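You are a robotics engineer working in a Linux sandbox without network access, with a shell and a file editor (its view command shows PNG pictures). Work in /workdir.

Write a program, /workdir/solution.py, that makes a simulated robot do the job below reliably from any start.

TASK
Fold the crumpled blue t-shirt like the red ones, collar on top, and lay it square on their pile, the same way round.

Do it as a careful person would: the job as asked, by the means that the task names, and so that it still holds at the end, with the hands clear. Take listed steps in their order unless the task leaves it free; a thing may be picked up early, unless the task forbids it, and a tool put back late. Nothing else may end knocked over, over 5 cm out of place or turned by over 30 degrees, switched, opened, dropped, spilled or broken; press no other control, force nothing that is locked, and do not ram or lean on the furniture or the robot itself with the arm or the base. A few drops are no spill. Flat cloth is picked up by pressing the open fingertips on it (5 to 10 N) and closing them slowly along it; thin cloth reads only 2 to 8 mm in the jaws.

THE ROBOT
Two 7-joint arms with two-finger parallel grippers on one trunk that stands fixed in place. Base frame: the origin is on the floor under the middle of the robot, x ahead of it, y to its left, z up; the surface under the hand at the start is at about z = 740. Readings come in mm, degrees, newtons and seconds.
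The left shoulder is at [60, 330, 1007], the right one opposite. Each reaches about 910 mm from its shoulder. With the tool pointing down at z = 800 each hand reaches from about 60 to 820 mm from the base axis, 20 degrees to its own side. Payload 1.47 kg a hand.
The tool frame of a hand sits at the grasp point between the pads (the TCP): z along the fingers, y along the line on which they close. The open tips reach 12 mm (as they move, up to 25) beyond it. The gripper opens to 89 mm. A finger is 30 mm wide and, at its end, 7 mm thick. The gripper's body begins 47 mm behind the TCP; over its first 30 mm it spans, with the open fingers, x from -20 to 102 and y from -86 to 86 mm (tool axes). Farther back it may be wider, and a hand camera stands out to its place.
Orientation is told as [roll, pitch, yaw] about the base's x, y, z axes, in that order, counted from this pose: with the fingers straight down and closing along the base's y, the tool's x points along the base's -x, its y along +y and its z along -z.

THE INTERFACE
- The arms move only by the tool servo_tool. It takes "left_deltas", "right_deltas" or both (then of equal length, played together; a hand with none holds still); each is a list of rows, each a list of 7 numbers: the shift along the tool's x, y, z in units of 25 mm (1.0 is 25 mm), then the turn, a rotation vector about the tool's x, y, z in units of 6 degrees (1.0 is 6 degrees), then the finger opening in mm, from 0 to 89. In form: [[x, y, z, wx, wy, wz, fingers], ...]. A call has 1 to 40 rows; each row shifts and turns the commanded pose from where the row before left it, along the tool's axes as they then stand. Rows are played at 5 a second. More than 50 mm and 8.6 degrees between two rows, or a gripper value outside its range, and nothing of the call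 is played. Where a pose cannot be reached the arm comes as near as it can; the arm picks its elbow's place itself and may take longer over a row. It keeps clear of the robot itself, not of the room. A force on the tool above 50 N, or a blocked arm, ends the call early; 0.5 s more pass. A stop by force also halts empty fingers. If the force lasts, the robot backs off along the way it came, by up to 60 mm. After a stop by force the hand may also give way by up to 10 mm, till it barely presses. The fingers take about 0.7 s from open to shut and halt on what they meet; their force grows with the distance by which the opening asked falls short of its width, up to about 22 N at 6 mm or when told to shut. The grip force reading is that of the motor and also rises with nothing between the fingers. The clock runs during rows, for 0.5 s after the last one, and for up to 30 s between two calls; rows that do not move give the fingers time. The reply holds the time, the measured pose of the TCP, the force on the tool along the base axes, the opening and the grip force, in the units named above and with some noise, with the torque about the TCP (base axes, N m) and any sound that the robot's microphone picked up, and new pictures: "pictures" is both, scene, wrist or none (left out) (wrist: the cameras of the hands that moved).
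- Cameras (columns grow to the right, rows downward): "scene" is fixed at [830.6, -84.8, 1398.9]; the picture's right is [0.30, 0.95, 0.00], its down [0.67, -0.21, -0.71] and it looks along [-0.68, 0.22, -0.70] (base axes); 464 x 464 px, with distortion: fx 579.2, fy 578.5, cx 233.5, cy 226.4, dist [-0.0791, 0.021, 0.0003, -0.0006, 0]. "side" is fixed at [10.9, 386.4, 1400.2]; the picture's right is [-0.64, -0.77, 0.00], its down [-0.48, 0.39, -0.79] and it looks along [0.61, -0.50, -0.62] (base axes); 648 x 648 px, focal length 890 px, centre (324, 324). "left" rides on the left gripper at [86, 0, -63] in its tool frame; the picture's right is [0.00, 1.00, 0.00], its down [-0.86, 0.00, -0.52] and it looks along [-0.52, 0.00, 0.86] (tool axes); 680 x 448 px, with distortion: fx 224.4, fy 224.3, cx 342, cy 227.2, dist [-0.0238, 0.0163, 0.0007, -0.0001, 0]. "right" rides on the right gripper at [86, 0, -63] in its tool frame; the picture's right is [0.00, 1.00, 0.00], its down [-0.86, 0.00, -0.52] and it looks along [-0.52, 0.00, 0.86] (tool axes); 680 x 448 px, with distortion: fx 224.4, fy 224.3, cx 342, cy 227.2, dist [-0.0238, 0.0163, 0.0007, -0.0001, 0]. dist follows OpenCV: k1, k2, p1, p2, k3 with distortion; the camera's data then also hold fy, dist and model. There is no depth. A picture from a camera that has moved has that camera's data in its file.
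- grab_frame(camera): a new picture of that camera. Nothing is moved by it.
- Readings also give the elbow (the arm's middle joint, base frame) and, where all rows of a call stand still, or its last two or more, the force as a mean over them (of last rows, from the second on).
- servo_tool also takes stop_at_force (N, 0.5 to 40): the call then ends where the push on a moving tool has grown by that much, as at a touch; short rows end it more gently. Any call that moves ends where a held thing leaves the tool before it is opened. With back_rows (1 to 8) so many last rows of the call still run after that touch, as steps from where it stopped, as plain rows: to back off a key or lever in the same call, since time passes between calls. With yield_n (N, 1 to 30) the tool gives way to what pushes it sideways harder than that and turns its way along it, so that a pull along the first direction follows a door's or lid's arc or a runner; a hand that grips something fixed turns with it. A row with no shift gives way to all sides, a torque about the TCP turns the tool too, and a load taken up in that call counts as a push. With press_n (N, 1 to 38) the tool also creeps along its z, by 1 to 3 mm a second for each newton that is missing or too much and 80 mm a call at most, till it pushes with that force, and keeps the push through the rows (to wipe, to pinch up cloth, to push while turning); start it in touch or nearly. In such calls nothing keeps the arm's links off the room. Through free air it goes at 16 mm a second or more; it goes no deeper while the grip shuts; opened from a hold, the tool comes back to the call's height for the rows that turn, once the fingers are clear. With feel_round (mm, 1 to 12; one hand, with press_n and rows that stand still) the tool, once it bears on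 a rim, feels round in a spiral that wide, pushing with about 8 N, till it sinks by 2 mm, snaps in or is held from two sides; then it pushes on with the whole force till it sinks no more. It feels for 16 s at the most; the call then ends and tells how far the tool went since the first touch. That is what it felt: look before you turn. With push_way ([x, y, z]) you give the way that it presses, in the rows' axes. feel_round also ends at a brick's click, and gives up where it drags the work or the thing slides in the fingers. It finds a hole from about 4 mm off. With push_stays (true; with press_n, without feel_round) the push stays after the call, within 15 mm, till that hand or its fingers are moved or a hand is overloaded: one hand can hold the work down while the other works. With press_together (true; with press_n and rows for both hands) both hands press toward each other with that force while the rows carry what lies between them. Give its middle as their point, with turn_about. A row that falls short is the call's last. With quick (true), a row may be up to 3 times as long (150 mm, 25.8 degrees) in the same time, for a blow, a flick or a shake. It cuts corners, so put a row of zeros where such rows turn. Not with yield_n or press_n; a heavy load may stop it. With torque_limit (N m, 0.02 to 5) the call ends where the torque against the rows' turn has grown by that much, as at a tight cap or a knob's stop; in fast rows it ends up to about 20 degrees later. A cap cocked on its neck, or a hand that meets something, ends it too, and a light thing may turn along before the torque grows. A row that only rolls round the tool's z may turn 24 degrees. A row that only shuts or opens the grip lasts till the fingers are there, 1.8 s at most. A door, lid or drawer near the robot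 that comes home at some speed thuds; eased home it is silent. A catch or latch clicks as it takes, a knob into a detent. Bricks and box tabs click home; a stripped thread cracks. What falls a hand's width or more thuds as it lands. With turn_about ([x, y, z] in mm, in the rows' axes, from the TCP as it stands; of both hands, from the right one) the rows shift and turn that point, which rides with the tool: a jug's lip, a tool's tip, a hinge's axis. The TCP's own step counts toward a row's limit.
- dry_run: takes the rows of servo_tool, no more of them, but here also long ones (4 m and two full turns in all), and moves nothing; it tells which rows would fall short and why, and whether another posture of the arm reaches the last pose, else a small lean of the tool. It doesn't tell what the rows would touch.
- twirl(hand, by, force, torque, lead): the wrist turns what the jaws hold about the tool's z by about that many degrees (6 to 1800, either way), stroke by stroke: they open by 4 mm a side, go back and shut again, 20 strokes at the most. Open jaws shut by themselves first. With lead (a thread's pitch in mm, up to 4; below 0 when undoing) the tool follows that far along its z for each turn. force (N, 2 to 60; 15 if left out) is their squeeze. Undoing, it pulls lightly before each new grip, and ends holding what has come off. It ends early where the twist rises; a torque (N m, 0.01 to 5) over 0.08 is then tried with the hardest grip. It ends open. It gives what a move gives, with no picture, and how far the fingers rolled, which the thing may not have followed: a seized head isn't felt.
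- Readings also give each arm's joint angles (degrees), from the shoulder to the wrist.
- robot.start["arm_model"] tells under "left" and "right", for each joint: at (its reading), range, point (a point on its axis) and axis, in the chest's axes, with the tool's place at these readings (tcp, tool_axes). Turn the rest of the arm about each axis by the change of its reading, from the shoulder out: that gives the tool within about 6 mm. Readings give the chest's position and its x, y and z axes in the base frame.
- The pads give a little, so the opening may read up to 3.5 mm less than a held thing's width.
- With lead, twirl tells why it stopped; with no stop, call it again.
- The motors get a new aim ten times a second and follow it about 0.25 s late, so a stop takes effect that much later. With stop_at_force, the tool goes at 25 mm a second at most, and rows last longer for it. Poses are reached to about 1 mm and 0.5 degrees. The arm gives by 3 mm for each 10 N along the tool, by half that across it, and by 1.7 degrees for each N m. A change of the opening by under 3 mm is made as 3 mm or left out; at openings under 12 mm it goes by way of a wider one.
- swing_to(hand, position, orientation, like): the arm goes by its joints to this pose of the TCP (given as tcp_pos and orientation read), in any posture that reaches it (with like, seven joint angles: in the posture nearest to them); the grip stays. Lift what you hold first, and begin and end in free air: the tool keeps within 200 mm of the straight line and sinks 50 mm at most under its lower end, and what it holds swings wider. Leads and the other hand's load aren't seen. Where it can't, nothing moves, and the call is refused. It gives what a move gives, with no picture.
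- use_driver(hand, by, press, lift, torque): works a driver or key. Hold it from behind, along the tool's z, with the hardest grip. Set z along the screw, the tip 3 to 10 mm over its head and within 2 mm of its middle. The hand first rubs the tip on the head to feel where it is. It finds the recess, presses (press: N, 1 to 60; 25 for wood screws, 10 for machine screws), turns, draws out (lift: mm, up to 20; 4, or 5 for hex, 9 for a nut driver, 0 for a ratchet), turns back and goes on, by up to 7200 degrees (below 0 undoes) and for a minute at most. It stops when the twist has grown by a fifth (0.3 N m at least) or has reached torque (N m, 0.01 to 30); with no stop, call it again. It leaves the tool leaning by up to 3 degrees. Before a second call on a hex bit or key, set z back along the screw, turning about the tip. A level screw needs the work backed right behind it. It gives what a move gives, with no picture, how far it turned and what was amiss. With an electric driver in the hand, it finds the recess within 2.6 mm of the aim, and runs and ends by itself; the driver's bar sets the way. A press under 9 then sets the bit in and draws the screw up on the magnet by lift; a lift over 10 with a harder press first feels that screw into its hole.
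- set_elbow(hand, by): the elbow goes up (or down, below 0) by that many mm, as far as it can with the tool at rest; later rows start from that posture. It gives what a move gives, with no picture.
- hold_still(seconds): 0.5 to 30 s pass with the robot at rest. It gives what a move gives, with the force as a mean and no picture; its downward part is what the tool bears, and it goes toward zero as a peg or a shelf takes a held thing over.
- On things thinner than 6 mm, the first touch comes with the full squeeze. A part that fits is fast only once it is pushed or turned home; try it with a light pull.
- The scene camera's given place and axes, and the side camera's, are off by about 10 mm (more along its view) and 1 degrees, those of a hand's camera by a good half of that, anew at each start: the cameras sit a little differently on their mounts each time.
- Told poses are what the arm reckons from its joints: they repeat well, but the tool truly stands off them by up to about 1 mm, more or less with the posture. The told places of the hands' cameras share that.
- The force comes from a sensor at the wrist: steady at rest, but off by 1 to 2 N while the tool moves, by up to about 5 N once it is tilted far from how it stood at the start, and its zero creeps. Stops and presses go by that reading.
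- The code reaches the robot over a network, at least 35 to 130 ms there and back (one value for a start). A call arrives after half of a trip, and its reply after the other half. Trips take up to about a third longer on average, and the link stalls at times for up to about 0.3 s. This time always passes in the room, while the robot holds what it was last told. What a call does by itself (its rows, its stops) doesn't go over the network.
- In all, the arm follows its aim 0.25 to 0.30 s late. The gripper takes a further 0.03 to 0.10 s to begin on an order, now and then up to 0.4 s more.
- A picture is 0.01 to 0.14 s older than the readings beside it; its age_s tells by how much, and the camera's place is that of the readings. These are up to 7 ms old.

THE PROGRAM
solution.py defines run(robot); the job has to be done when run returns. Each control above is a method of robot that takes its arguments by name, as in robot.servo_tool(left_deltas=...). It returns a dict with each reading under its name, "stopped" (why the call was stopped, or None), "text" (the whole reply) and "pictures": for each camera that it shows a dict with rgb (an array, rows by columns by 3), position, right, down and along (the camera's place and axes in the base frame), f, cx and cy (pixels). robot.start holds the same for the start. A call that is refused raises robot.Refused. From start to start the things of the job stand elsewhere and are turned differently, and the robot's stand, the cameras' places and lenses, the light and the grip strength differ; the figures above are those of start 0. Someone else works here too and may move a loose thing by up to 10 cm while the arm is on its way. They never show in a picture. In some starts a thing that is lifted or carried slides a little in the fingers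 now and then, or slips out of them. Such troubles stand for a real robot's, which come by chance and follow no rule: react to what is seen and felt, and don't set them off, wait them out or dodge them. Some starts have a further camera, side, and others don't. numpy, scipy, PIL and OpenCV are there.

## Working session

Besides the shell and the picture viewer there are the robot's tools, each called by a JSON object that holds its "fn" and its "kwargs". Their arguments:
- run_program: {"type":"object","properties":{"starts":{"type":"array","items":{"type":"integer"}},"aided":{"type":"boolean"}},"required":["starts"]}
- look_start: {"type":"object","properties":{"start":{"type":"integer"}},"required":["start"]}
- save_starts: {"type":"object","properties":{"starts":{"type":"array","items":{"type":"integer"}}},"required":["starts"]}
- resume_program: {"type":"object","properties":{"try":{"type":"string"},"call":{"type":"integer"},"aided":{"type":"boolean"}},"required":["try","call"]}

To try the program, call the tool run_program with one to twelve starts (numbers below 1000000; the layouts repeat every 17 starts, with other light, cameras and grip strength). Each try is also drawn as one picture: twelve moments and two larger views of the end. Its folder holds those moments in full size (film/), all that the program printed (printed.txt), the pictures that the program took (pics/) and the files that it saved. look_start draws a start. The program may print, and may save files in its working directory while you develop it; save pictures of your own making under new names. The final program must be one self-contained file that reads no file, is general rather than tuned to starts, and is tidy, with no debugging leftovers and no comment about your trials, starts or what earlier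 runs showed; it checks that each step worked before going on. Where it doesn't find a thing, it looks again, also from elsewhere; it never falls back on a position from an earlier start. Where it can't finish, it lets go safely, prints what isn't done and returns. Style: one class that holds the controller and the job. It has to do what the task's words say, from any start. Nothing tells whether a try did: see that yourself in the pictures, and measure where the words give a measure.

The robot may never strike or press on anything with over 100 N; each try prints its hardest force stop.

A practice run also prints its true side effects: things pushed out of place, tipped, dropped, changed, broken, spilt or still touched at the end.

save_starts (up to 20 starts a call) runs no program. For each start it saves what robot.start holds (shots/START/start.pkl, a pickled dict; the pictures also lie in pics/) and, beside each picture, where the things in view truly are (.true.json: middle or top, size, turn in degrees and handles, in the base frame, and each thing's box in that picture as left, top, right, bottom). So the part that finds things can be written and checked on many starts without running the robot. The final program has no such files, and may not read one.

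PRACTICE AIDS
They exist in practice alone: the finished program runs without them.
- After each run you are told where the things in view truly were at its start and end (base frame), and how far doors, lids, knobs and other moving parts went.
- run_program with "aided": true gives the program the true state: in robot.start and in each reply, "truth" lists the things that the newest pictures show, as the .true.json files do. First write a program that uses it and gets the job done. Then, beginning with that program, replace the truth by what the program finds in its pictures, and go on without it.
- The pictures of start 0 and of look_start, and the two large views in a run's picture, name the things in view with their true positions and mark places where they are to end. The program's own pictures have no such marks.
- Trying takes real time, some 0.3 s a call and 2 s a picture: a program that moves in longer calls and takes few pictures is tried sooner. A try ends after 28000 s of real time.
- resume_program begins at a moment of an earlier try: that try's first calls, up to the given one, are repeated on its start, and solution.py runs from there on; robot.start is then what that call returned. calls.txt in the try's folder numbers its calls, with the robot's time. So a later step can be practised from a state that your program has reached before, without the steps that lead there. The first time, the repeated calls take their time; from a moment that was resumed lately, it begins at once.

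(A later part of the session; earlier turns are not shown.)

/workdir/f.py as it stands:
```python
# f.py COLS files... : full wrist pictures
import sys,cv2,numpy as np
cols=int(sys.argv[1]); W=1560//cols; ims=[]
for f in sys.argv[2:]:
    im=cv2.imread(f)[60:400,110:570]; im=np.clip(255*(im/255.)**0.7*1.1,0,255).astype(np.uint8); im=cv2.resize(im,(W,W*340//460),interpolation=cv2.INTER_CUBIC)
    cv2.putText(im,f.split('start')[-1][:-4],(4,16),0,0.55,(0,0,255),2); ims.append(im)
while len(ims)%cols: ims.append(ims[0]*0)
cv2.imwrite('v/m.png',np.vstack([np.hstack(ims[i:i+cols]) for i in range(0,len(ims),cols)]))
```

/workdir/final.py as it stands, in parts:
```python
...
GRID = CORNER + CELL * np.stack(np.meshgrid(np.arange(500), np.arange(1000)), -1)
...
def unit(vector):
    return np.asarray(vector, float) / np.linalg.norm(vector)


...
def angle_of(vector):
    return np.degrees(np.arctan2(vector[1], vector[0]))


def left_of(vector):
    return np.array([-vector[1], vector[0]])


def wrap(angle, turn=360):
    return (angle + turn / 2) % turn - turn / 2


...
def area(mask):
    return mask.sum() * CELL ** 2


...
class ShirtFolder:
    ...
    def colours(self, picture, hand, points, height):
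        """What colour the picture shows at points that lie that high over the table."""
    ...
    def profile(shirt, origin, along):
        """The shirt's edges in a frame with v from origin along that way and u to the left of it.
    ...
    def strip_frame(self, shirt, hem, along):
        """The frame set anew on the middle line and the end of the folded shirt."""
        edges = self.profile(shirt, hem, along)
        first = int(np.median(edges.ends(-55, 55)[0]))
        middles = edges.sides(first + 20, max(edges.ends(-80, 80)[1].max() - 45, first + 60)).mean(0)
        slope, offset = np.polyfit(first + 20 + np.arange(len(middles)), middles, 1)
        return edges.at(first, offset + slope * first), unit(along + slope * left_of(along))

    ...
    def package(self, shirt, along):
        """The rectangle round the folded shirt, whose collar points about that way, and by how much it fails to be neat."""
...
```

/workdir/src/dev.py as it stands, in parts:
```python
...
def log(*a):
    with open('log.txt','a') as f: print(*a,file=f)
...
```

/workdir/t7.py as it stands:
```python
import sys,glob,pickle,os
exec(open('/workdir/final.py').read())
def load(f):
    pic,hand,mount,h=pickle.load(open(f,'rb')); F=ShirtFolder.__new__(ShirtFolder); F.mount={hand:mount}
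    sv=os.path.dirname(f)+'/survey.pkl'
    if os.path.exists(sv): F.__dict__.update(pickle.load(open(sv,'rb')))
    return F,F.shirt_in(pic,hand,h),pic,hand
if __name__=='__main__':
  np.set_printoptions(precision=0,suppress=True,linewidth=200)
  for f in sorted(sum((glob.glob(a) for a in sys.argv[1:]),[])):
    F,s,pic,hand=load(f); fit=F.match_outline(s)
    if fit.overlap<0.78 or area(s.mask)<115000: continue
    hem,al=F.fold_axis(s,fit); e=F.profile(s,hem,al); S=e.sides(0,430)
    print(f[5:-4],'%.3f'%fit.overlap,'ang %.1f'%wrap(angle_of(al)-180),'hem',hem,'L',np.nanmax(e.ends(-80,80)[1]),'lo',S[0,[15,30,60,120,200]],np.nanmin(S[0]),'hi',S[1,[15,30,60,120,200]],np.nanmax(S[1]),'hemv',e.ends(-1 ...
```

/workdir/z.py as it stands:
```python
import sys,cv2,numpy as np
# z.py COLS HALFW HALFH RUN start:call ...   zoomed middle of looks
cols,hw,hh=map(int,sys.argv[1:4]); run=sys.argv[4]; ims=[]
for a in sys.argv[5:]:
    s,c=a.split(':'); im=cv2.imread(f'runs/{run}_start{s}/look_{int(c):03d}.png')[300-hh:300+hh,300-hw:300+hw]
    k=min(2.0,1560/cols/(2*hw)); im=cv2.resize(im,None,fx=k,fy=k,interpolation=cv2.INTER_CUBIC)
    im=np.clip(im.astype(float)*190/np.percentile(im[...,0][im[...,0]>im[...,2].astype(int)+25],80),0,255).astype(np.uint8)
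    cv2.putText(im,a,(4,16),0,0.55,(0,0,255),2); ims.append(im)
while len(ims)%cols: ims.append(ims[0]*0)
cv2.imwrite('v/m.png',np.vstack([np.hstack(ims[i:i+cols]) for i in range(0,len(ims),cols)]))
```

View /workdir/v/m.png

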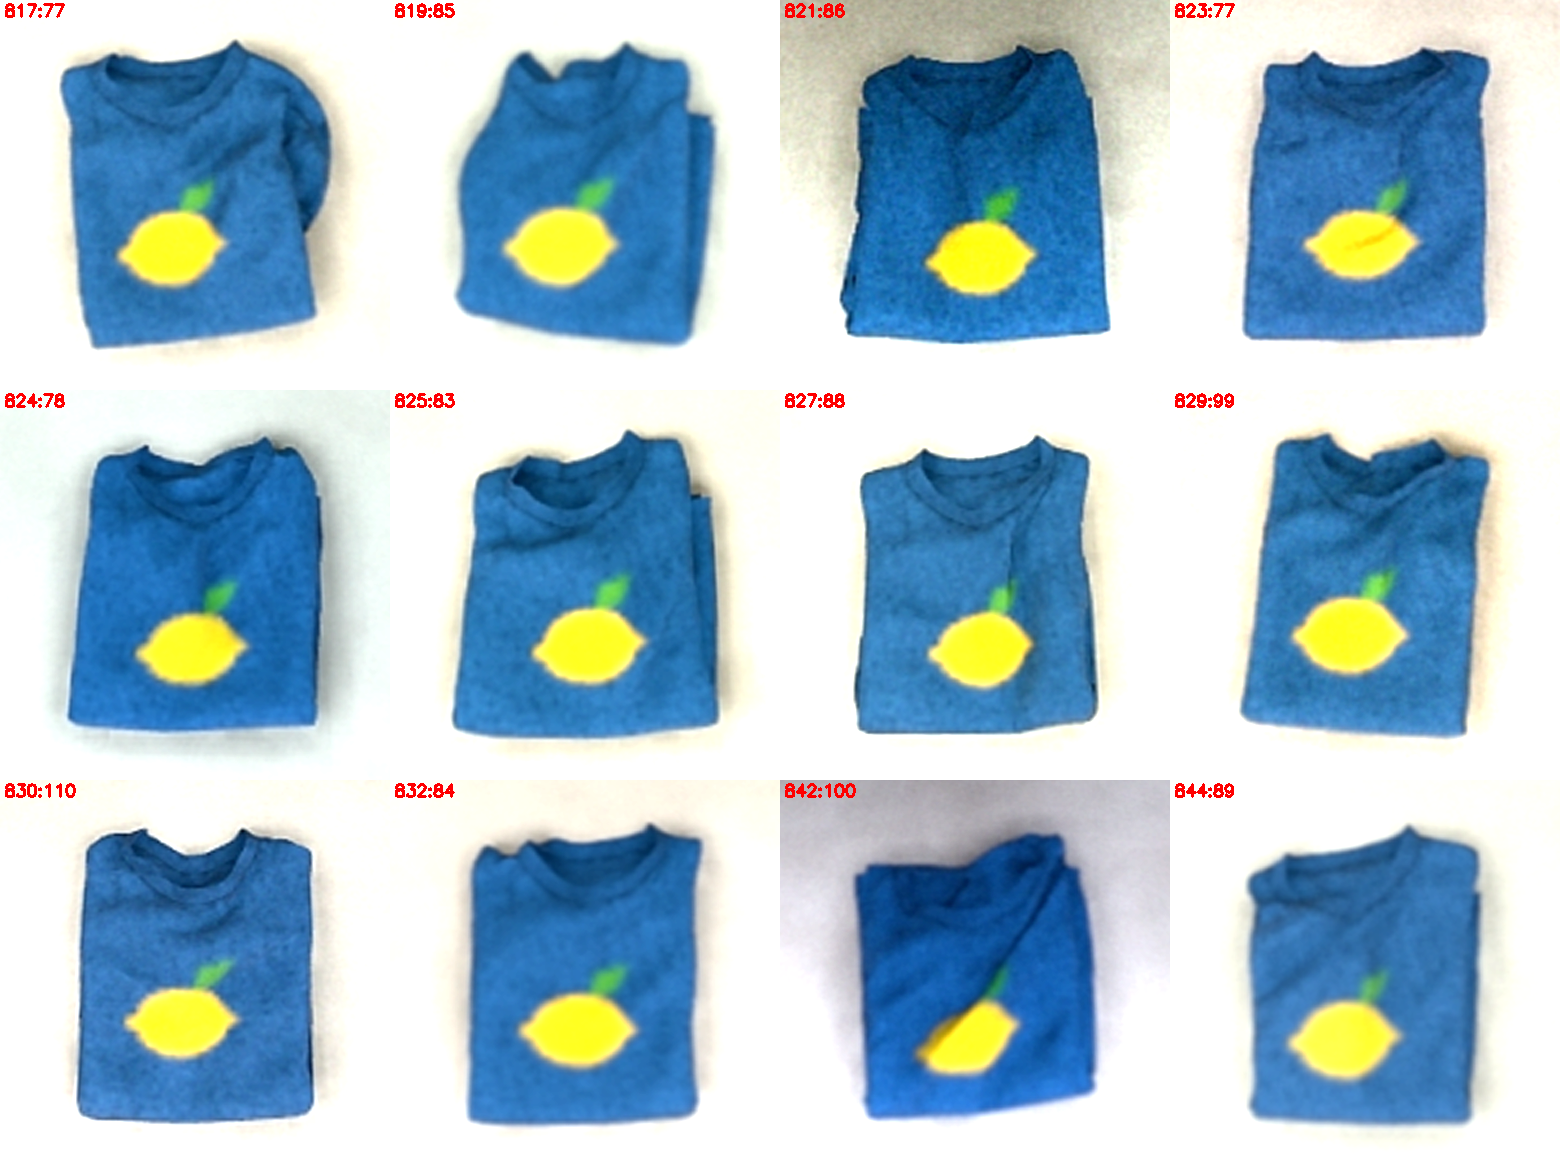

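```bash
cd /workdir; awk '/= shirt 89/,/= shirt 100/' runs/024_start842/log.txt | cut -c1-240; ls runs/024_start842/c09*jpg; python3 z.py 6 200 260 024 842:89 817:36 817:49 817:63 819:71 821:74; cp v/m.png v/m2.png; python3 f.py 2 $(ls runs/024_start842/c09*jpg)
```

```text
  = shirt 89 (centre=588,233 face_up=False whole=True) area 71044.0
   TRUTH [[791, 262, 755], [781, 207, 754], [436, 181, 750], [496, 239, 763], [373, 232, 742]] 0.49 780.0 [[364, 285, 742], [373, 152, 744], [788, 158, 753], [784, 332, 746]]
  = match_outline (overlap=0.493 hem=390,319 along=0.884,-0.467)
  = lies_ready False
  = strip_frame [792,244 -0.999,-0.0492]
>> pinch [l:(edge=373,289 out=-0.999,-0.0492) r:(edge=374,157 out=-0.999,-0.0492)] w:55
90 t=230.2 re=2142 n7 l 383,285,842 o3,-4,-88 F0,-0,0 w54.5| r 384,158,844 o-3,-4,93 F0,0,0 w54.8| 
  = find_edge 364,289
  = find_edge 369,157
91 t=233.1 re=2165 n7 l 375,285,766 o3,-4,-87 F0,-0,2 w54.8| r 377,160,766 o-3,-4,93 F1,-0,2 w55.1| 
92 t=233.9 re=2175 n1 l 375,285,765 o3,-4,-87 F0,-0,3 w54.8| r 377,160,765 o-3,-4,93 F0,-0,4 w55.1| 
93 t=234.7 re=2184 n1 l 375,285,765 o3,-4,-87 F-0,-0,3 w54.8| r 377,160,765 o-3,-4,93 F0,-0,3 w55.1| 
94 t=235.5 re=2192 n1 l 375,286,765 o3,-4,-87 F-0,-0,4 w54.8| r 377,160,765 o-3,-4,93 F0,-1,4 w55.1| 
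95 t=238.7 re=2247 n9 l 402,287,769 o4,-4,-87 F-1,-1,8 w2.3| r 403,162,770 o-3,-4,93 F-1,0,5 w4.0| 
96 t=243.0 re=2329 n18 l 553,301,834 o-0,-8,-87 F0,-2,0 w2.3| r 559,164,832 o-0,-8,93 F0,2,1 w4.0| 
  = hem_end 655,219
97 t=244.7 re=2364 n5 l 692,286,785 o-0,-8,-87 F-0,-2,1 w2.3| r 683,145,785 o-12,-16,95 F0,2,2 w4.0| 
98 t=247.3 re=2397 n6 l 750,285,853 o-0,-8,-87 F-0,-1,0 w30.4| r 738,138,852 o-25,-23,98 F0,0,0 w30.0| 
  = fold_in_half [474,227 0.999,-0.0428]
>> lay_on_pile [0.999,-0.0428] 
99 t=250.1 re=2401 n6 l 525,224,1186 o0,14,-180 F-0,-1,1 w88.8| r 400,-133,1023 o-0,-0,180 F0,-0,0 w88.8| 
  J grab_frame 100 -20,-10,31,94,3,81,10 | 32,-16,-2,124,-0,72,31
  = print_in (centre=469,-141 angle=-85.1 area=3.44e+03)
  = shirt 100 (centre=608,207 face_up=True whole=True) area 34356.0
runs/024_start842/c090_le.jpg
runs/024_start842/c090_ri.jpg
runs/024_start842/c095_le.jpg
runs/024_start842/c095_ri.jpg
runs/024_start842/c096_le.jpg
runs/024_start842/c096_ri.jpg
runs/024_start842/c097_le.jpg
runs/024_start842/c097_ri.jpg
```

View /workdir/v/m2.png

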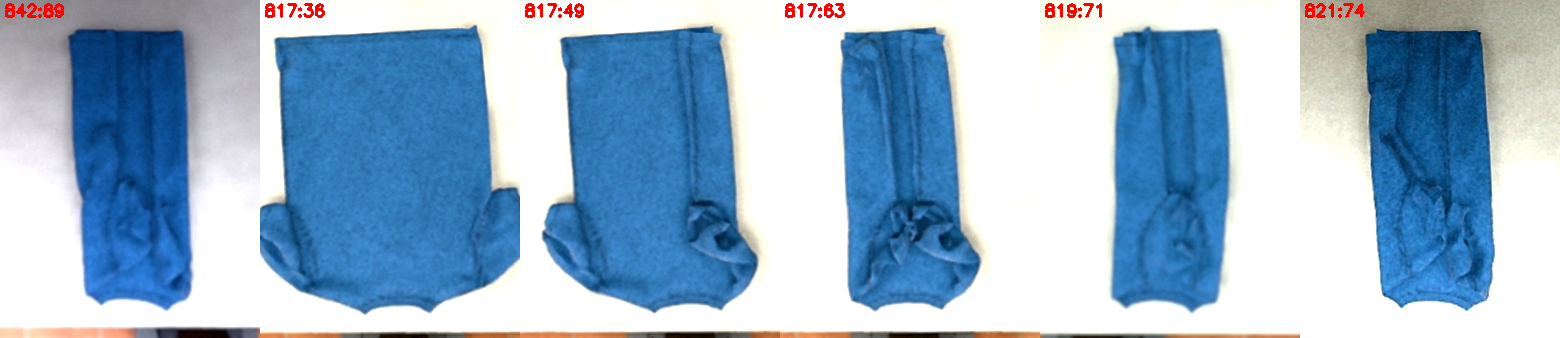

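View /workdir/v/m.png

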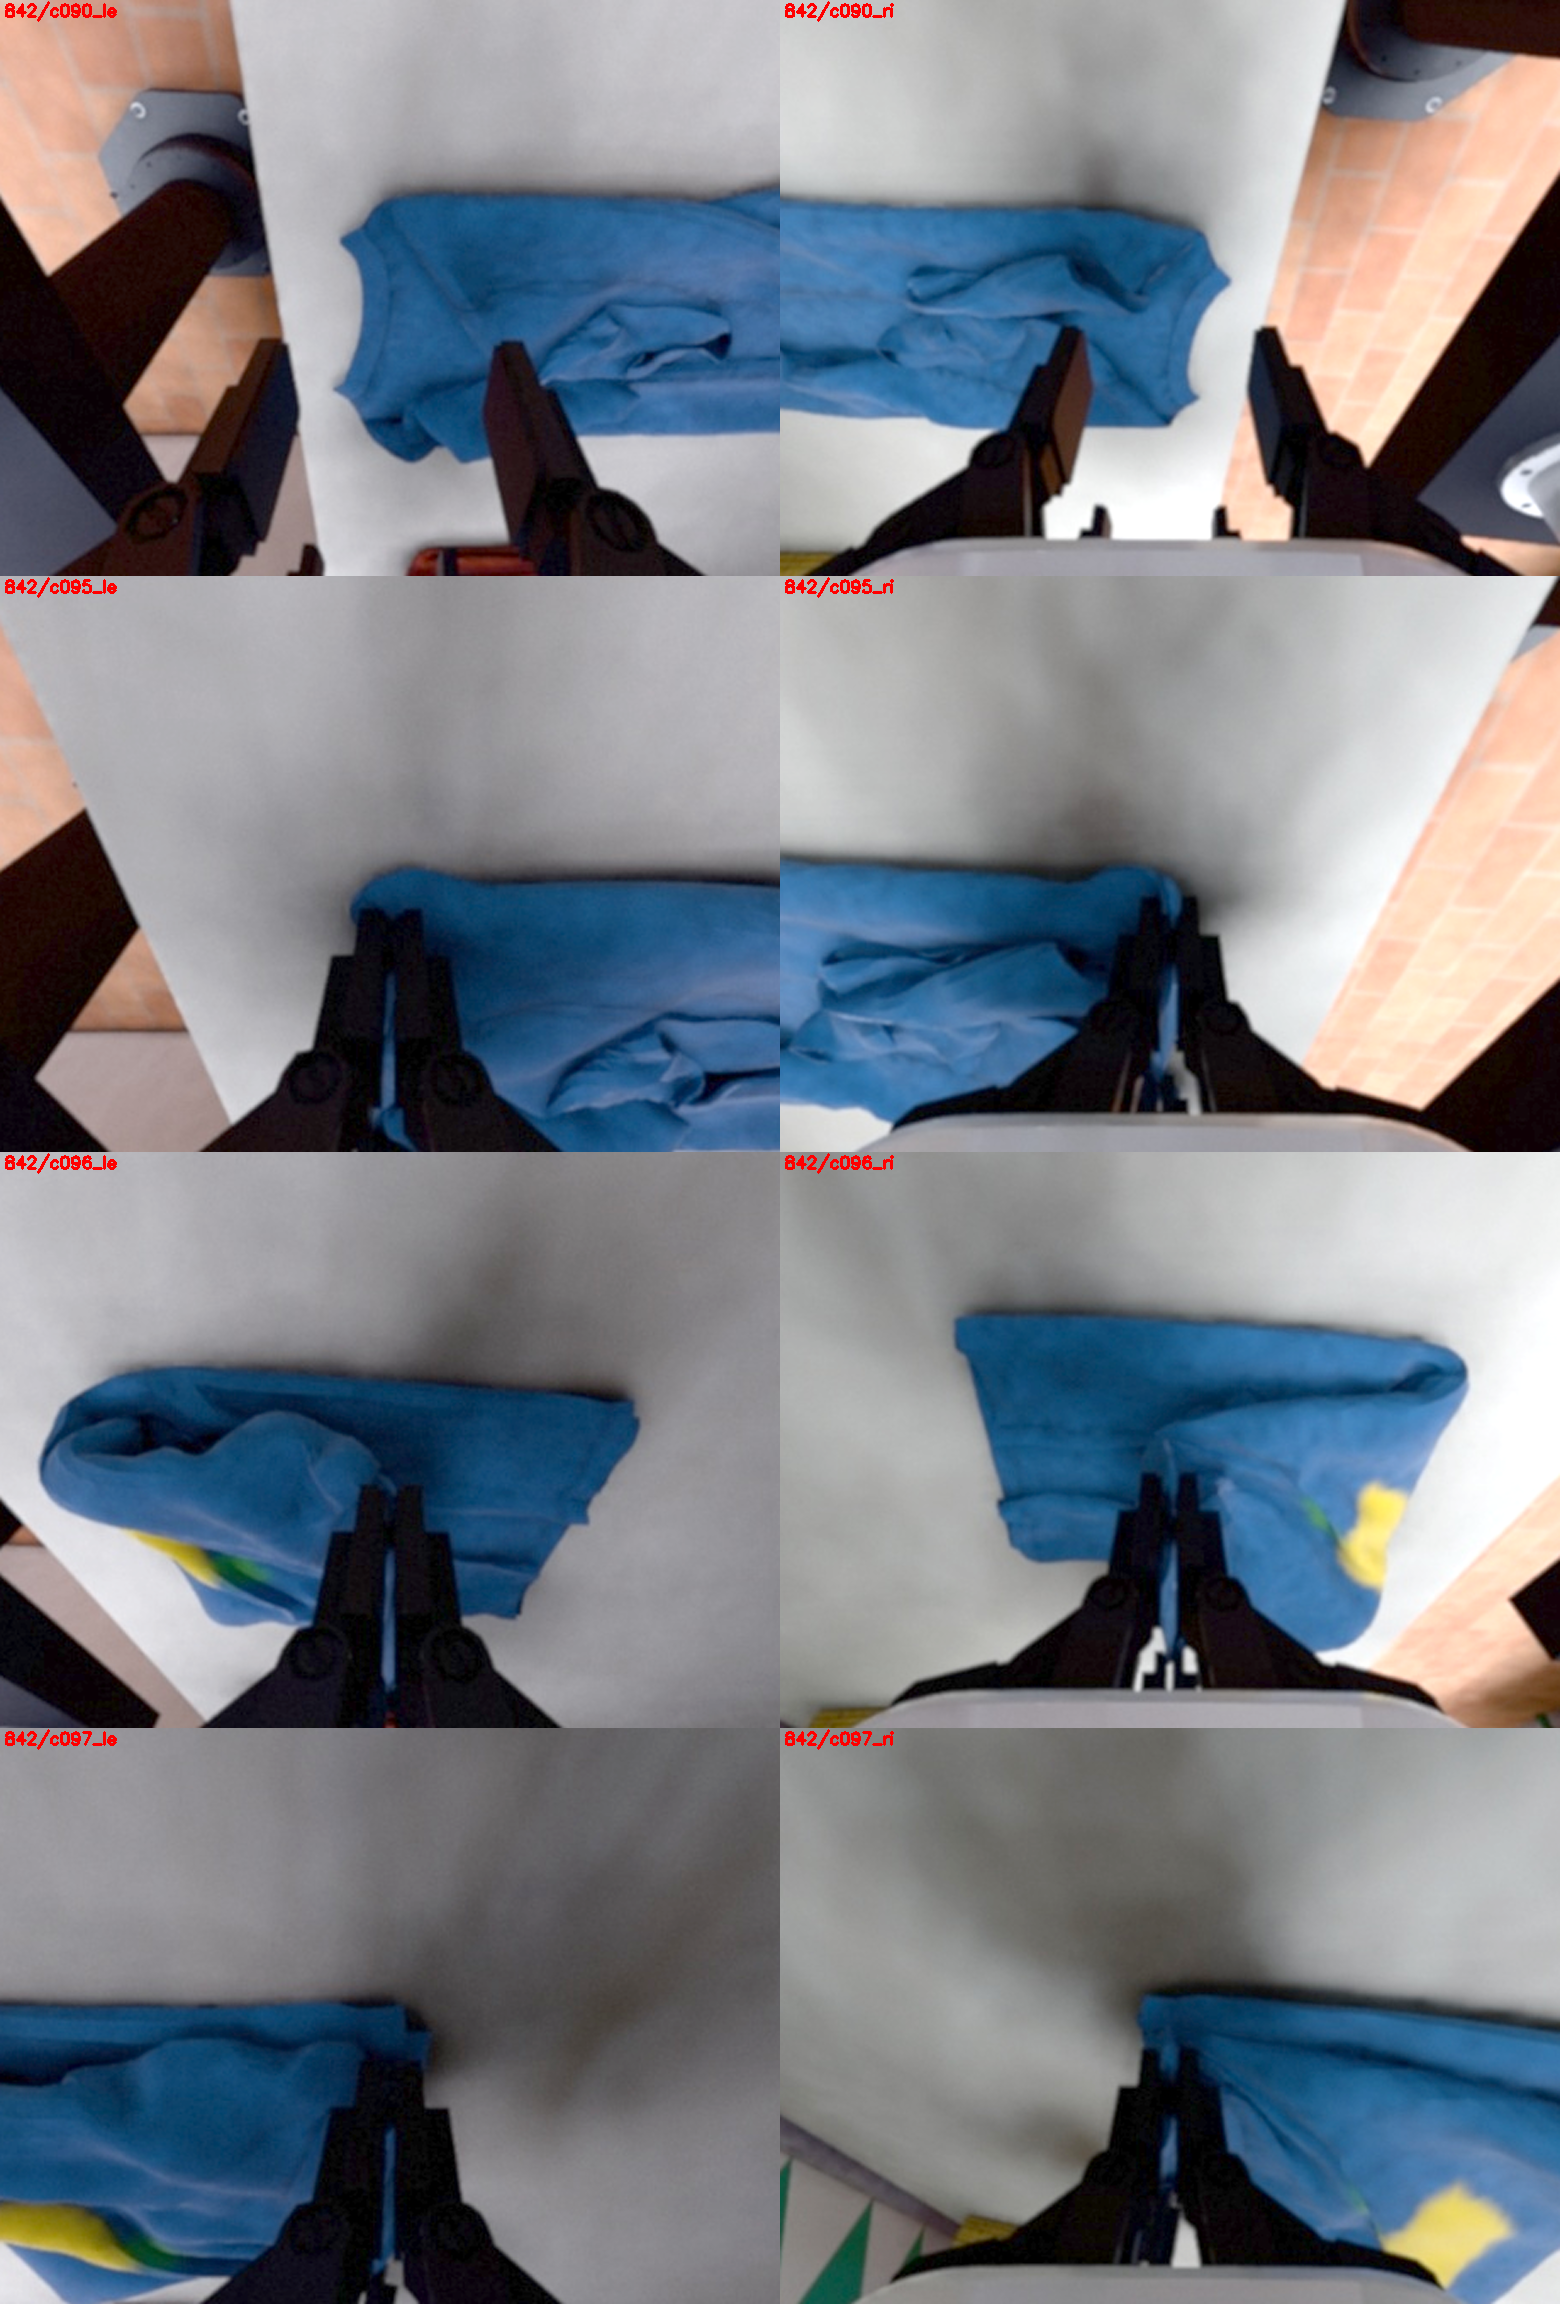

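```bash
cd /workdir; cat > t23.py <<'EOF'
# t23.py RUNS: half fold grips and package features
from t7 import *
import re
np.set_printoptions(precision=0,suppress=True,linewidth=220)
for run in sys.argv[1:]:
  for d in sorted(glob.glob(f'runs/{run}_start*')):
    L=open(d+'/log.txt').read()
    for m in re.finditer(r'= strip_frame((?:(?!= strip_frame).)*?)= fold_in_half \[(\S+) (\S+)\](.*?)= shirt (\d+)',L,re.S):
        n=int(m.group(5)); F,s,pic,hand=load(f'{d}/look_{n:03d}.pkl'); al=np.array(eval(m.group(3)))
        w=re.findall(r'n\d+ l .*? w([\d.]+)\| r .*? w([\d.]+)\|',m.group(1)); w=[x for x in w if float(x[0])<20]
        pin=re.findall(r'>> pinch \[l:\(edge=(\S+) .*? r:\(edge=(\S+) ',m.group(1))[-1]; fe=re.findall(r'find_edge (\S+)',m.group(1))[-2:]
        p=F.package(s,al); plan=F.colours(pic,hand,GRID,26); y=plan.yellow&s.mask
        (xx,xy),(_,yy)=np.cov(GRID[y].T) if y.sum()>5 else ((1,0),(0,1)); ev=np.sqrt(np.linalg.eigvalsh([[xx,xy],[xy,yy]]))
        e=F.profile(s,p.middle-p.length/2*p.along,p.along); E=e.ends(-70,70)[1][[0,10,20,70,120,130,140]]-p.length
        print(run,d.split('start')[1],n,'%.0fx%.0f f%.0f'%(p.length,p.width,p.fault),'w',*w[0],'span %.0f'%(eval(pin[0])[1]-eval(pin[1])[1]),'dfe',*[round(eval(a)[0]-eval(b)[0]) for a,b in zip(fe,pin)],'ya %.2f'%(area(y)/F.pile.mark.area),'ev %.1f %.1f'%tuple(ev),'ang %.0f'%wrap(angle_of([xx-yy,2*xy])/2-angle_of(p.along)-90,180),'top',E)
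EOF
python3 t23.py 021 022 023 024
```

```text
021 717 85 199x198 f10 w 4.0 7.6 span 161 dfe 13 4 ya 0.53 ev 9.4 15.6 ang 16 top [-4. -5. -5. -3. -3. -6. -7.]
021 722 84 218x186 f-7 w 4.8 5.1 span 156 dfe 1 -4 ya 0.64 ev 11.5 14.9 ang 9 top [ -8.  -1.  -2. -21. -15. -16. -18.]
021 723 87 211x184 f0 w 6.4 4.0 span 158 dfe 5 -2 ya 0.57 ev 10.9 14.6 ang 16 top [ -1.  -2.   0. -16. -19. -20. -15.]
021 725 99 218x212 f6 w 4.8 4.0 span 171 dfe -1 -8 ya 0.57 ev 11.2 14.4 ang 10 top [-15.  -9.   1. -11.  -5.  -7.  -9.]
021 729 86 212x208 f2 w 3.1 3.5 span 161 dfe 5 -2 ya 0.58 ev 10.9 14.7 ang 21 top [ -4.   0.   0.  -4. -16. -22. -24.]
021 734 75 216x192 f-5 w 5.6 6.3 span 149 dfe 2 4 ya 0.63 ev 10.6 16.1 ang 1 top [ -6.  -8.  -6. -16.  -6.  -6.  -6.]
021 736 81 223x186 f-8 w 6.0 3.5 span 154 dfe 3 -2 ya 0.64 ev 10.7 16.4 ang 12 top [ -7.  -3.  -1.  -6.  -9. -15. -13.]
021 740 94 238x192 f-2 w 5.9 5.2 span 145 dfe 1 5 ya 0.50 ev 10.3 14.1 ang 35 top [-26.  -6.  -4. -20. -20. -20. -22.]
021 742 96 215x195 f-4 w 6.0 2.8 span 139 dfe -2 -9 ya 0.69 ev 11.3 16.4 ang 0 top [ -9.  -6.  -1. -13.  -6.  -7.  -8.]
021 745 83 224x181 f-11 w 4.8 4.8 span 155 dfe 0 -6 ya 0.62 ev 11.0 15.9 ang 9 top [ -3.  -4.  -2. -18. -11. -16. -17.]
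022 750 83 229x183 f-10 w 4.3 4.0 span 147 dfe 1 2 ya 0.67 ev 11.3 16.0 ang 4 top [ -8.  -7.   0. -14. -17. -18. -17.]
022 751 84 223x204 f-4 w 6.1 4.4 span 159 dfe 6 4 ya 0.63 ev 11.1 15.8 ang 4 top [-10.  -4.   0. -13. -11. -12. -12.]
022 752 80 232x186 f-7 w 3.6 4.8 span 155 dfe -1 -4 ya 0.66 ev 11.5 15.9 ang 2 top [-11.  -9.  -2. -12. -18. -27. -35.]
022 761 88 232x198 f4 w 4.5 4.0 span 142 dfe 0 5 ya 0.61 ev 11.0 15.5 ang 10 top [ -7.   1.  -0. -13. -13. -19. -22.]
022 766 78 216x180 f-5 w 4.8 4.3 span 140 dfe 8 -1 ya 0.61 ev 10.6 15.4 ang 1 top [-8. -5. -1. -9. -2. -3. -6.]
022 771 84 234x176 f-8 w 6.1 6.4 span 149 dfe -4 -6 ya 0.61 ev 10.4 16.3 ang 11 top [-10.  -8.  -2. -20. -16. -18. -20.]
022 775 84 229x180 f-9 w 4.8 4.4 span 153 dfe -4 -7 ya 0.64 ev 10.8 16.1 ang 2 top [-18. -15. -12. -15.   1.  -2.  -5.]
022 777 87 222x169 f-1 w 5.9 6.6 span 141 dfe 4 -1 ya 0.62 ev 10.8 15.9 ang 3 top [ -7.  -5.  -4. -10.  -1.  -8. -12.]
022 780 82 234x172 f-2 w 6.0 4.3 span 146 dfe 1 -2 ya 0.70 ev 12.1 16.4 ang 17 top [ -9. -12.  -8. -12. -17. -19. -21.]
022 781 79 215x181 f-6 w 4.4 6.0 span 145 dfe 2 -5 ya 0.65 ev 11.3 16.0 ang 10 top [ -7.  -4.  -2. -11.  -3.  -6. -10.]
023 782 87 230x199 f-9 w 4.3 6.6 span 161 dfe -1 -2 ya 0.65 ev 11.4 15.7 ang 13 top [-13. -11.  -8. -21. -26. -18. -20.]
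023 785 87 218x188 f-7 w 4.0 3.6 span 141 dfe 11 2 ya 0.67 ev 11.6 16.3 ang -4 top [ -6.  -2.  -2. -18. -10. -10. -10.]
023 787 81 234x196 f-3 w 3.5 6.1 span 149 dfe -8 -8 ya 0.59 ev 10.6 15.3 ang 23 top [-14. -14. -10. -22. -18. -22. -30.]
023 790 94 230x203 f1 w 7.2 7.2 span 157 dfe 9 6 ya 0.55 ev 10.7 15.2 ang 21 top [-13.  -6.   1. -17. -11. -14. -20.]
023 791 79 240x218 f10 w 3.9 5.3 span 165 dfe 9 0 ya 0.60 ev 10.7 15.5 ang 19 top [-10.  -7.   0. -22. -19. -22. -27.]
023 795 88 224x186 f-10 w 4.0 6.4 span 156 dfe 4 1 ya 0.62 ev 10.7 16.3 ang 16 top [ -4.  -4.   0. -16. -11. -17. -20.]
023 796 99 216x188 f-7 w 3.6 6.0 span 152 dfe -3 -8 ya 0.57 ev 11.0 14.9 ang 10 top [-12.  -6.  -2. -27.  -2.  -3.  -5.]
023 801 91 225x184 f-11 w 4.8 2.8 span 143 dfe 5 -2 ya 0.69 ev 11.4 16.3 ang 4 top [-17. -13.  -8. -10.  -3.  -6.  -7.]
023 802 88 230x190 f-10 w 4.1 4.3 span 152 dfe 0 -1 ya 0.65 ev 11.8 15.1 ang 3 top [-15.  -8.   0. -11.   0.  -8. -12.]
023 806 84 213x166 f2 w 4.4 6.4 span 137 dfe 0 1 ya 0.66 ev 11.4 16.5 ang 8 top [ -4.  -5.  -6. -18.  -1.  -7.  -9.]
023 810 86 218x214 f10 w 4.1 6.5 span 149 dfe -4 -7 ya 0.45 ev 9.9 15.1 ang 3 top [ -4.  -4.   0. -12.  -5. -10. -10.]
024 817 77 223x200 f1 w 4.4 4.4 span 168 dfe -4 5 ya 0.64 ev 11.4 15.6 ang 11 top [-21. -16. -10.  -9.  -2.  -1.  -5.]
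024 819 85 224x192 f1 w 4.9 6.4 span 134 dfe -5 2 ya 0.66 ev 11.7 15.8 ang 17 top [-15.  -7.  -7. -14. -16. -16. -35.]
024 821 86 223x203 f1 w 4.0 4.4 span 141 dfe 2 0 ya 0.71 ev 12.0 16.3 ang 2 top [ -4.  -5.   0.  -9.  -6.  -9. -14.]
024 823 77 221x184 f-10 w 5.6 3.9 span 147 dfe 1 1 ya 0.59 ev 10.2 15.8 ang 7 top [  1.  -1.  -0. -12.  -9. -11. -11.]
024 824 78 222x192 f-8 w 4.0 5.5 span 143 dfe 1 1 ya 0.64 ev 11.1 16.0 ang 12 top [ -6.  -6.   0. -20. -10. -12. -14.]
024 825 83 232x202 f-5 w 3.6 6.0 span 145 dfe 7 2 ya 0.67 ev 11.7 16.2 ang 8 top [ -7.  -4.  -6. -20. -22. -26. -29.]
024 827 88 226x182 f-10 w 4.8 6.0 span 148 dfe 6 8 ya 0.58 ev 11.3 15.0 ang 12 top [-10.  -7.  -1. -16. -19. -22. -24.]
024 829 99 228x172 f-2 w 6.4 6.4 span 143 dfe 1 6 ya 0.65 ev 11.7 16.0 ang 10 top [ -9. -11.  -6. -13.  -6.  -9. -10.]
024 830 110 222x180 f-10 w 4.4 4.8 span 149 dfe 0 3 ya 0.60 ev 10.3 15.9 ang 5 top [ -8.  -8.  -6. -20.  -4.  -4.  -6.]
024 832 84 228x174 f-8 w 3.9 4.7 span 145 dfe -6 -5 ya 0.67 ev 11.4 16.4 ang 6 top [ -7.  -4.   1. -12. -16. -23. -19.]
024 842 100 213x179 f-6 w 2.3 4.0 span 132 dfe -9 -5 ya 0.51 ev 9.5 15.9 ang 27 top [ -5.  -3.   0. -19. -19. -19. -18.]
024 844 89 224x174 f-8 w 3.6 4.8 span 143 dfe -6 -1 ya 0.56 ev 10.7 14.1 ang 11 top [-12. -10.  -8. -14. -22. -22. -28.]
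```

```bash
cd /workdir; python3 z.py 4 150 150 021 740:94 729:86 717:85 723:87; cp v/m.png v/a.png;  python3 z.py 4 150 150 023 787:81 790:94 795:88 782:87; cp v/m.png v/b.png; python3 z.py 4 150 150 022 780:82 752:80 771:84 761:88; python3 -c "
import cv2,numpy as np
cv2.imwrite('v/m.png',np.vstack([cv2.imread('v/'+f+'.png') for f in 'abm']))"
```

```text
(no output)
```

View /workdir/v/m.png

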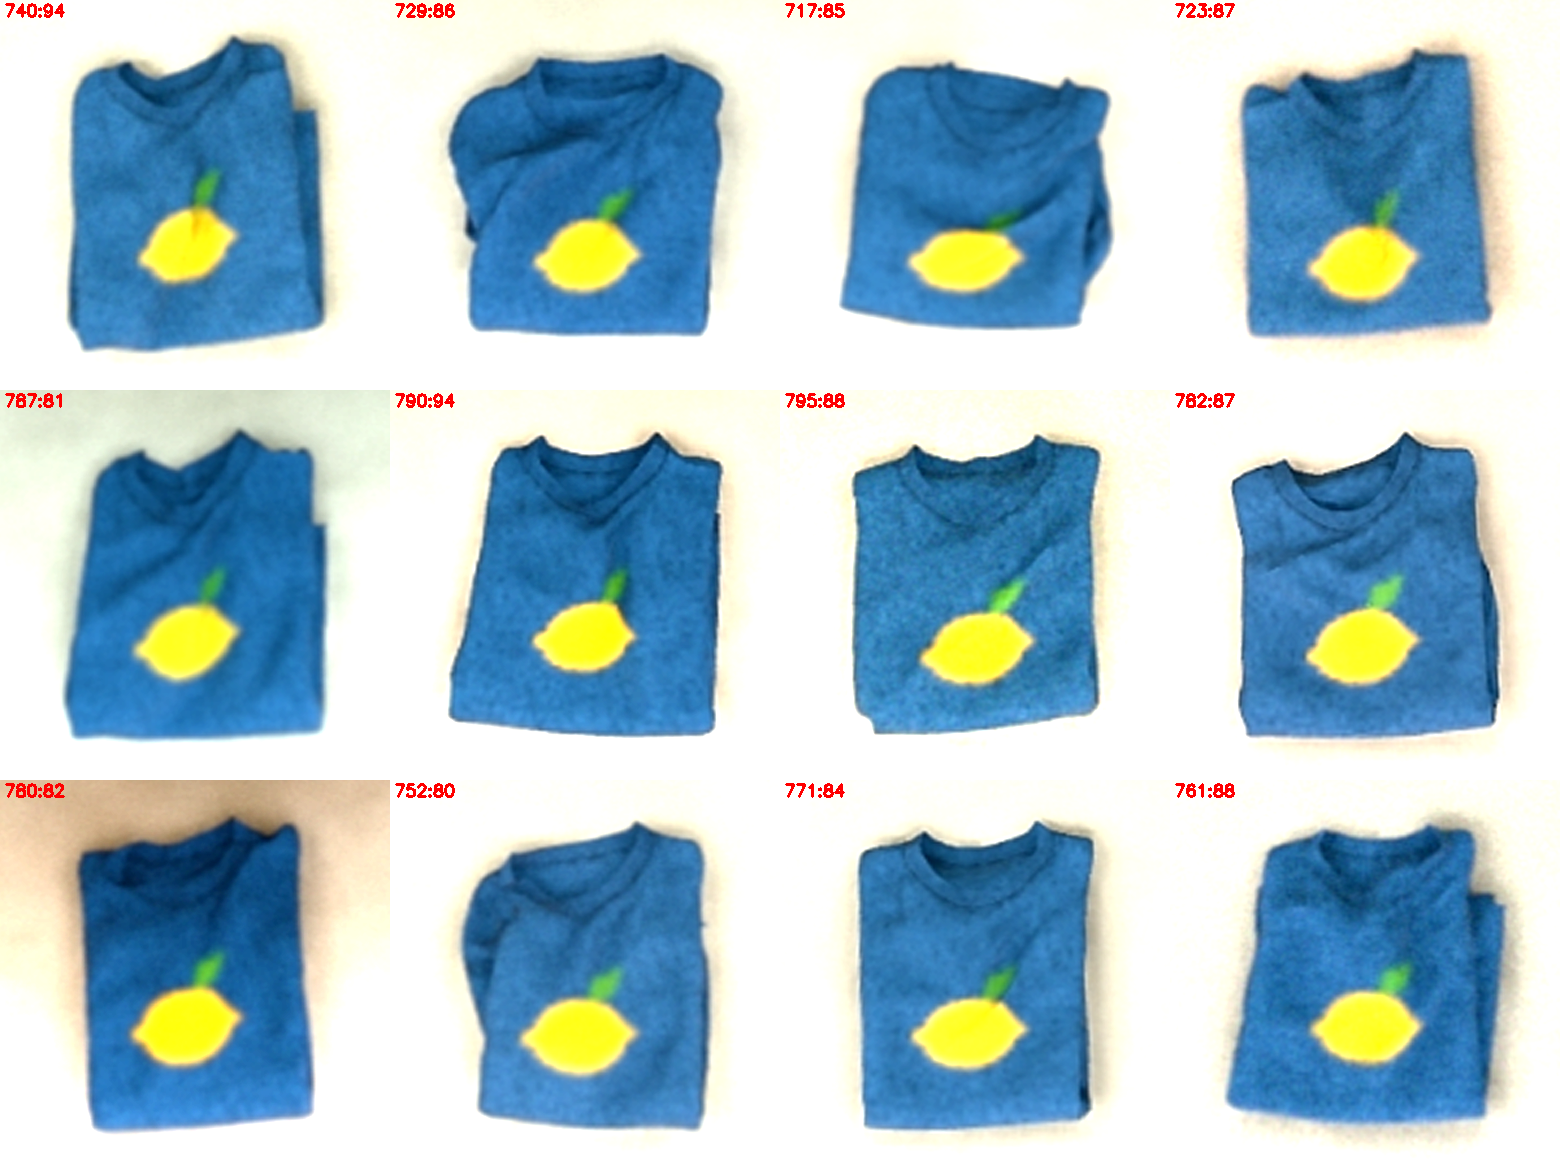

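```bash
cd /workdir; cat > t24.py <<'EOF'
# t24.py RUNS: half fold skew
from t7 import *
import re
np.set_printoptions(precision=0,suppress=True,linewidth=220)
R=[]
for run in sys.argv[1:]:
  for d in sorted(glob.glob(f'runs/{run}_start*')):
    L=open(d+'/log.txt').read()
    for m in re.finditer(r'= strip_frame \[(\S+) (\S+)\]((?:(?!= strip_frame).)*?)= fold_in_half \[(\S+) (\S+)\](.*?)= shirt (\d+)',L,re.S):
        n=int(m.group(7)); F,s,pic,hand=load(f'{d}/look_{n:03d}.pkl'); al=np.array(eval(m.group(5)))
        n0=int(re.findall(r'= shirt (\d+)',L[:m.start()])[-1]); st=load(f'{d}/look_{n0:03d}.pkl')[1]
        h0,a0=np.array(eval(m.group(1))),unit(eval(m.group(2))); he=np.array(eval(re.search(r'hem_end (\S+)',m.group(3)).group(1)))
        hp=h0+max(0,h0[0]-640)*a0; left=left_of(-a0)
        fe=[np.array(eval(x)) for x in re.findall(r'find_edge (\S+)',m.group(3))[-2:]]
        e0=F.profile(st,h0,a0); S=e0.sides(0,430)[:,[20,120,220,300,380]]
        p=F.package(s,al); e=F.profile(s,p.middle-p.length/2*p.along,p.along); E=e.ends(-70,70)[1]
        skew=E[:30].mean()-E[-30:].mean()
        T=re.findall(r'TRUTH (\[\[.*?\]\])',L[m.end():])
        t=np.array(eval(T[0]))[:,:2] if T else None
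        neck=(t[4]-p.middle)@left_of(p.along) if T else 0
        r=[(he-hp)@left,(he-hp)@-a0,wrap(angle_of(al)-angle_of(-a0)),wrap(angle_of(p.along)-angle_of(-a0)),skew,neck,(s.mark-p.middle)@left_of(p.along),(fe[0]-fe[1])@a0,(p.middle-hp)@left]
        R.append(r); print(run,d.split('start')[1],'L%d'%(int(d.split('start')[1])%17),'hemshift u %.0f v %.0f| turn %.1f pk %.1f| skew %.0f neck %.0f mark %.0f| gripdv %.0f pk_u %.0f'%tuple(r),'mid',-S.mean(0))
R=np.array(R); np.set_printoptions(precision=2); print(R.mean(0),R.std(0)); print(np.corrcoef(R.T))
EOF
python3 t24.py 021 022 023 024
```

```text
021 717 L3 hemshift u -23 v 16| turn -6.8 pk -5.3| skew -0 neck -8 mark 8| gripdv -22 pk_u -32 mid [ 6. -0.  2. -4. -0.]
021 722 L8 hemshift u -4 v 6| turn -1.2 pk 3.6| skew 11 neck -11 mark 0| gripdv -18 pk_u -2 mid [ 0.  0. -0. -0.  2.]
021 723 L9 hemshift u -8 v 4| turn -2.5 pk 3.1| skew 15 neck -9 mark 1| gripdv -15 pk_u -5 mid [-2.  2.  2. -0. -2.]
021 725 L11 hemshift u -3 v -0| turn -1.0 pk -1.8| skew -0 neck -1 mark 15| gripdv -8 pk_u -13 mid [-1. -2.  4.  0. -3.]
021 729 L15 hemshift u -19 v 10| turn -5.7 pk -0.4| skew 18 neck -14 mark -2| gripdv -27 pk_u -13 mid [ 8. -1.  0. -2. -0.]
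021 734 L3 hemshift u -10 v 8| turn -3.0 pk 2.1| skew -2 neck -4 mark 9| gripdv -4 pk_u -12 mid [ 4. -2. -0.  0.  4.]
021 736 L5 hemshift u -3 v 15| turn -0.9 pk 0.4| skew 9 neck -10 mark 2| gripdv -16 pk_u -8 mid [ 2. -0.  0. -2. -4.]
021 740 L9 hemshift u 8 v 5| turn 2.4 pk -0.9| skew 14 neck 22 mark 6| gripdv -2 pk_u 8 mid [-6.  2.  0. -0. -0.]
021 742 L11 hemshift u 2 v -4| turn 0.7 pk 1.7| skew 2 neck -5 mark 6| gripdv -20 pk_u -1 mid [10. -0. -2. -0.  2.]
021 745 L14 hemshift u -16 v 4| turn -4.9 pk -1.6| skew 12 neck 3 mark 7| gripdv -8 pk_u -11 mid [-0.  0.  0. -2. -0.]
022 750 L2 hemshift u 0 v 7| turn 0.0 pk -0.9| skew 13 neck -1 mark 7| gripdv 4 pk_u 2 mid [-4.  0.  4.  0. -5.]
022 751 L3 hemshift u -18 v 7| turn -5.7 pk -2.3| skew 8 neck -5 mark 13| gripdv -5 pk_u -12 mid [ 4. -2. -0. -0.  2.]
022 752 L4 hemshift u 6 v 7| turn 1.8 pk 0.7| skew 19 neck 6 mark 6| gripdv -9 pk_u 16 mid [ 6. -2.  2. -4. -2.]
022 761 L13 hemshift u -12 v 14| turn -4.0 pk -5.4| skew 15 neck 6 mark -2| gripdv -6 pk_u -16 mid [-4.  4. -0. -0. -0.]
022 766 L1 hemshift u -17 v 7| turn -5.4 pk -2.8| skew -1 neck -3 mark 4| gripdv -19 pk_u -20 mid [-1.  0.  2. -0. -0.]
022 771 L6 hemshift u 2 v 4| turn 0.7 pk 1.0| skew 10 neck -3 mark 4| gripdv -8 pk_u 3 mid [ 0. -0.  2. -2. -0.]
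022 775 L10 hemshift u -4 v 3| turn -1.3 pk 4.0| skew -10 neck 7 mark 16| gripdv -7 pk_u -7 mid [ 5. -0. -2. -2.  5.]
022 777 L12 hemshift u -3 v 10| turn -0.9 pk -1.3| skew 2 neck 1 mark 9| gripdv -4 pk_u -5 mid [-6.  2.  2. -0. -1.]
022 780 L15 hemshift u -1 v 6| turn -0.3 pk -1.4| skew 8 neck 4 mark 9| gripdv -3 pk_u 2 mid [ 2. -0.  2. -0.  2.]
022 781 L16 hemshift u -2 v 3| turn -0.6 pk 2.1| skew 2 neck 3 mark 12| gripdv -4 pk_u -9 mid [ 2. -0.  2. -0. -2.]
023 782 L0 hemshift u -3 v 10| turn -1.0 pk -0.1| skew 13 neck 16 mark 4| gripdv -12 pk_u -2 mid [-2.  0.  0. -0.  1.]
023 785 L3 hemshift u -9 v 19| turn -2.6 pk -1.0| skew 6 neck -11 mark -3| gripdv -19 pk_u -14 mid [ 4.  0. -2.  2. -0.]
023 787 L5 hemshift u -9 v 7| turn -2.8 pk -2.1| skew 10 neck 17 mark 6| gripdv 0 pk_u -8 mid [ 0. -0.  0.  0. -0.]
023 790 L8 hemshift u -13 v 14| turn -3.9 pk -2.2| skew 7 neck -5 mark -2| gripdv -7 pk_u -1 mid [ 0. -2. -0. -0. -2.]
023 791 L9 hemshift u -29 v 20| turn -8.4 pk -3.9| skew 16 neck -8 mark 1| gripdv -15 pk_u -18 mid [-0. -2. -0.  0. -3.]
023 795 L13 hemshift u -10 v 12| turn -3.0 pk -2.2| skew 11 neck -2 mark -1| gripdv -16 pk_u -13 mid [ 2. -2.  2.  0. -2.]
023 796 L14 hemshift u -3 v 8| turn -0.9 pk 1.1| skew -2 neck -2 mark 4| gripdv -4 pk_u -1 mid [-0.  2.  0.  0. -0.]
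023 801 L2 hemshift u 7 v 10| turn 2.2 pk 3.1| skew -7 neck 1 mark 11| gripdv -11 pk_u 5 mid [-2. -0.  0. -2. -0.]
023 802 L3 hemshift u -9 v -4| turn -3.1 pk -3.3| skew -0 neck 2 mark 8| gripdv -12 pk_u -11 mid [ 4. -0. -0. -0. -0.]
023 806 L7 hemshift u -1 v 8| turn -0.3 pk -0.2| skew -1 neck -0 mark 6| gripdv 4 pk_u -2 mid [-2. -0. -0. -0. -0.]
023 810 L11 hemshift u -6 v -4| turn -1.9 pk 1.5| skew 5 neck -4 mark 1| gripdv -4 pk_u -3 mid [ 2.  2. -2. -0.  2.]
024 817 L1 hemshift u -3 v 7| turn -0.9 pk 0.3| skew -10 neck 19 mark 26| gripdv 16 pk_u -12 mid [-2. -0.  1.  4. -3.]
024 819 L3 hemshift u -8 v 12| turn -2.6 pk -4.8| skew 11 neck 27 mark 13| gripdv 11 pk_u -1 mid [ 8. -2. -2. -0.  4.]
024 821 L5 hemshift u -5 v 11| turn -1.8 pk 0.6| skew 5 neck -6 mark -6| gripdv -5 pk_u 3 mid [1. 0. 0. 0. 2.]
024 823 L7 hemshift u -20 v 12| turn -6.1 pk -2.1| skew 9 neck -8 mark 3| gripdv -5 pk_u -21 mid [-0. -2.  4. -2. -2.]
024 824 L8 hemshift u -7 v 12| turn -2.1 pk -0.6| skew 7 neck -6 mark 2| gripdv -1 pk_u -5 mid [-4.  2.  2.  0.  0.]
024 825 L9 hemshift u -15 v 5| turn -4.7 pk -5.8| skew 19 neck 5 mark -3| gripdv -15 pk_u -9 mid [-0. -1.  1. -1. -1.]
024 827 L11 hemshift u -8 v 8| turn -2.5 pk -3.6| skew 15 neck 0 mark -6| gripdv -15 pk_u -3 mid [-4.  1.  2.  1. -2.]
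024 829 L13 hemshift u -7 v 9| turn -2.1 pk -3.9| skew 0 neck 6 mark 9| gripdv 11 pk_u -3 mid [ 6. -0.  2.  2. -2.]
024 830 L14 hemshift u -4 v 11| turn -1.2 pk -0.9| skew -3 neck 2 mark 10| gripdv 7 pk_u 5 mid [ 2. -0. -0. -0.  0.]
024 832 L16 hemshift u 1 v 6| turn 0.3 pk -2.0| skew 16 neck -8 mark 4| gripdv -10 pk_u 6 mid [ 2.  0.  0. -2. -0.]
024 842 L9 hemshift u -18 v 14| turn -5.3 pk -0.1| skew 17 neck 5 mark 9| gripdv -1 pk_u -28 mid [-0. -0.  0. -2. -0.]
024 844 L11 hemshift u -3 v 4| turn -0.9 pk -1.2| skew 14 neck 19 mark 14| gripdv 10 pk_u -2 mid [-2. -0.  0.  0. -2.]
[-7.12  7.93 -2.19 -0.9   7.06  0.86  5.65 -6.9  -6.32] [8.04 5.31 2.41 2.4  7.79 9.39 6.4  9.47 9.36]
[[ 1.   -0.43  1.    0.52 -0.2   0.3   0.25  0.28  0.81]
 [-0.43  1.   -0.42 -0.33  0.18 -0.15 -0.27 -0.06 -0.32]
 [ 1.   -0.42  1.    0.53 -0.2   0.29  0.25  0.28  0.81]
 [ 0.52 -0.33  0.53  1.   -0.3  -0.19  0.16 -0.04  0.35]
 [-0.2   0.18 -0.2  -0.3   1.   -0.   -0.53 -0.23  0.06]
 [ 0.3  -0.15  0.29 -0.19 -0.    1.    0.52  0.64  0.23]
 [ 0.25 -0.27  0.25  0.16 -0.53  0.52  1.    0.59 -0.01]
 [ 0.28 -0.06  0.28 -0.04 -0.23  0.64  0.59  1.    0.28]
 [ 0.81 -0.32  0.81  0.35  0.06  0.23 -0.01  0.28  1.  ]]
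```

```bash
cd /workdir; python3 z.py 7 270 280 024 819:95 819:106 819:117 819:120 819:133 819:145 819:157 844:101 844:112 844:124 844:136 844:147 844:158 844:89 830:123 830:137 830:148 830:160 817:90 817:101 817:112 821:97 821:110 821:124 821:135 821:149 821:163 817:124 2>&1 || ls runs/024_start844/look*png
```

```text
[ WARN:0@0.110] global loadsave.cpp:275 findDecoder imread_('runs/024_start844/look_158.png'): can't open/read file: check file path/integrity
Traceback (most recent call last):
  File "/workdir/z.py", line 5, in <module>
    s,c=a.split(':'); im=cv2.imread(f'runs/{run}_start{s}/look_{int(c):03d}.png')[300-hh:300+hh,300-hw:300+hw]
                         ~~~~~~~~~~~~~~~~~~~~~~~~~~~~~~~~~~~~~~~~~~~~~~~~~~~~~~~~^^^^^^^^^^^^^^^^^^^^^^^^^^^^^
TypeError: 'NoneType' object is not subscriptable
runs/024_start844/look_004.png
runs/024_start844/look_014.png
runs/024_start844/look_027.png
runs/024_start844/look_040.png
runs/024_start844/look_054.png
runs/024_start844/look_069.png
runs/024_start844/look_077.png
runs/024_start844/look_089.png
runs/024_start844/look_101.png
runs/024_start844/look_112.png
runs/024_start844/look_124.png
runs/024_start844/look_136.png
runs/024_start844/look_147.png
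```

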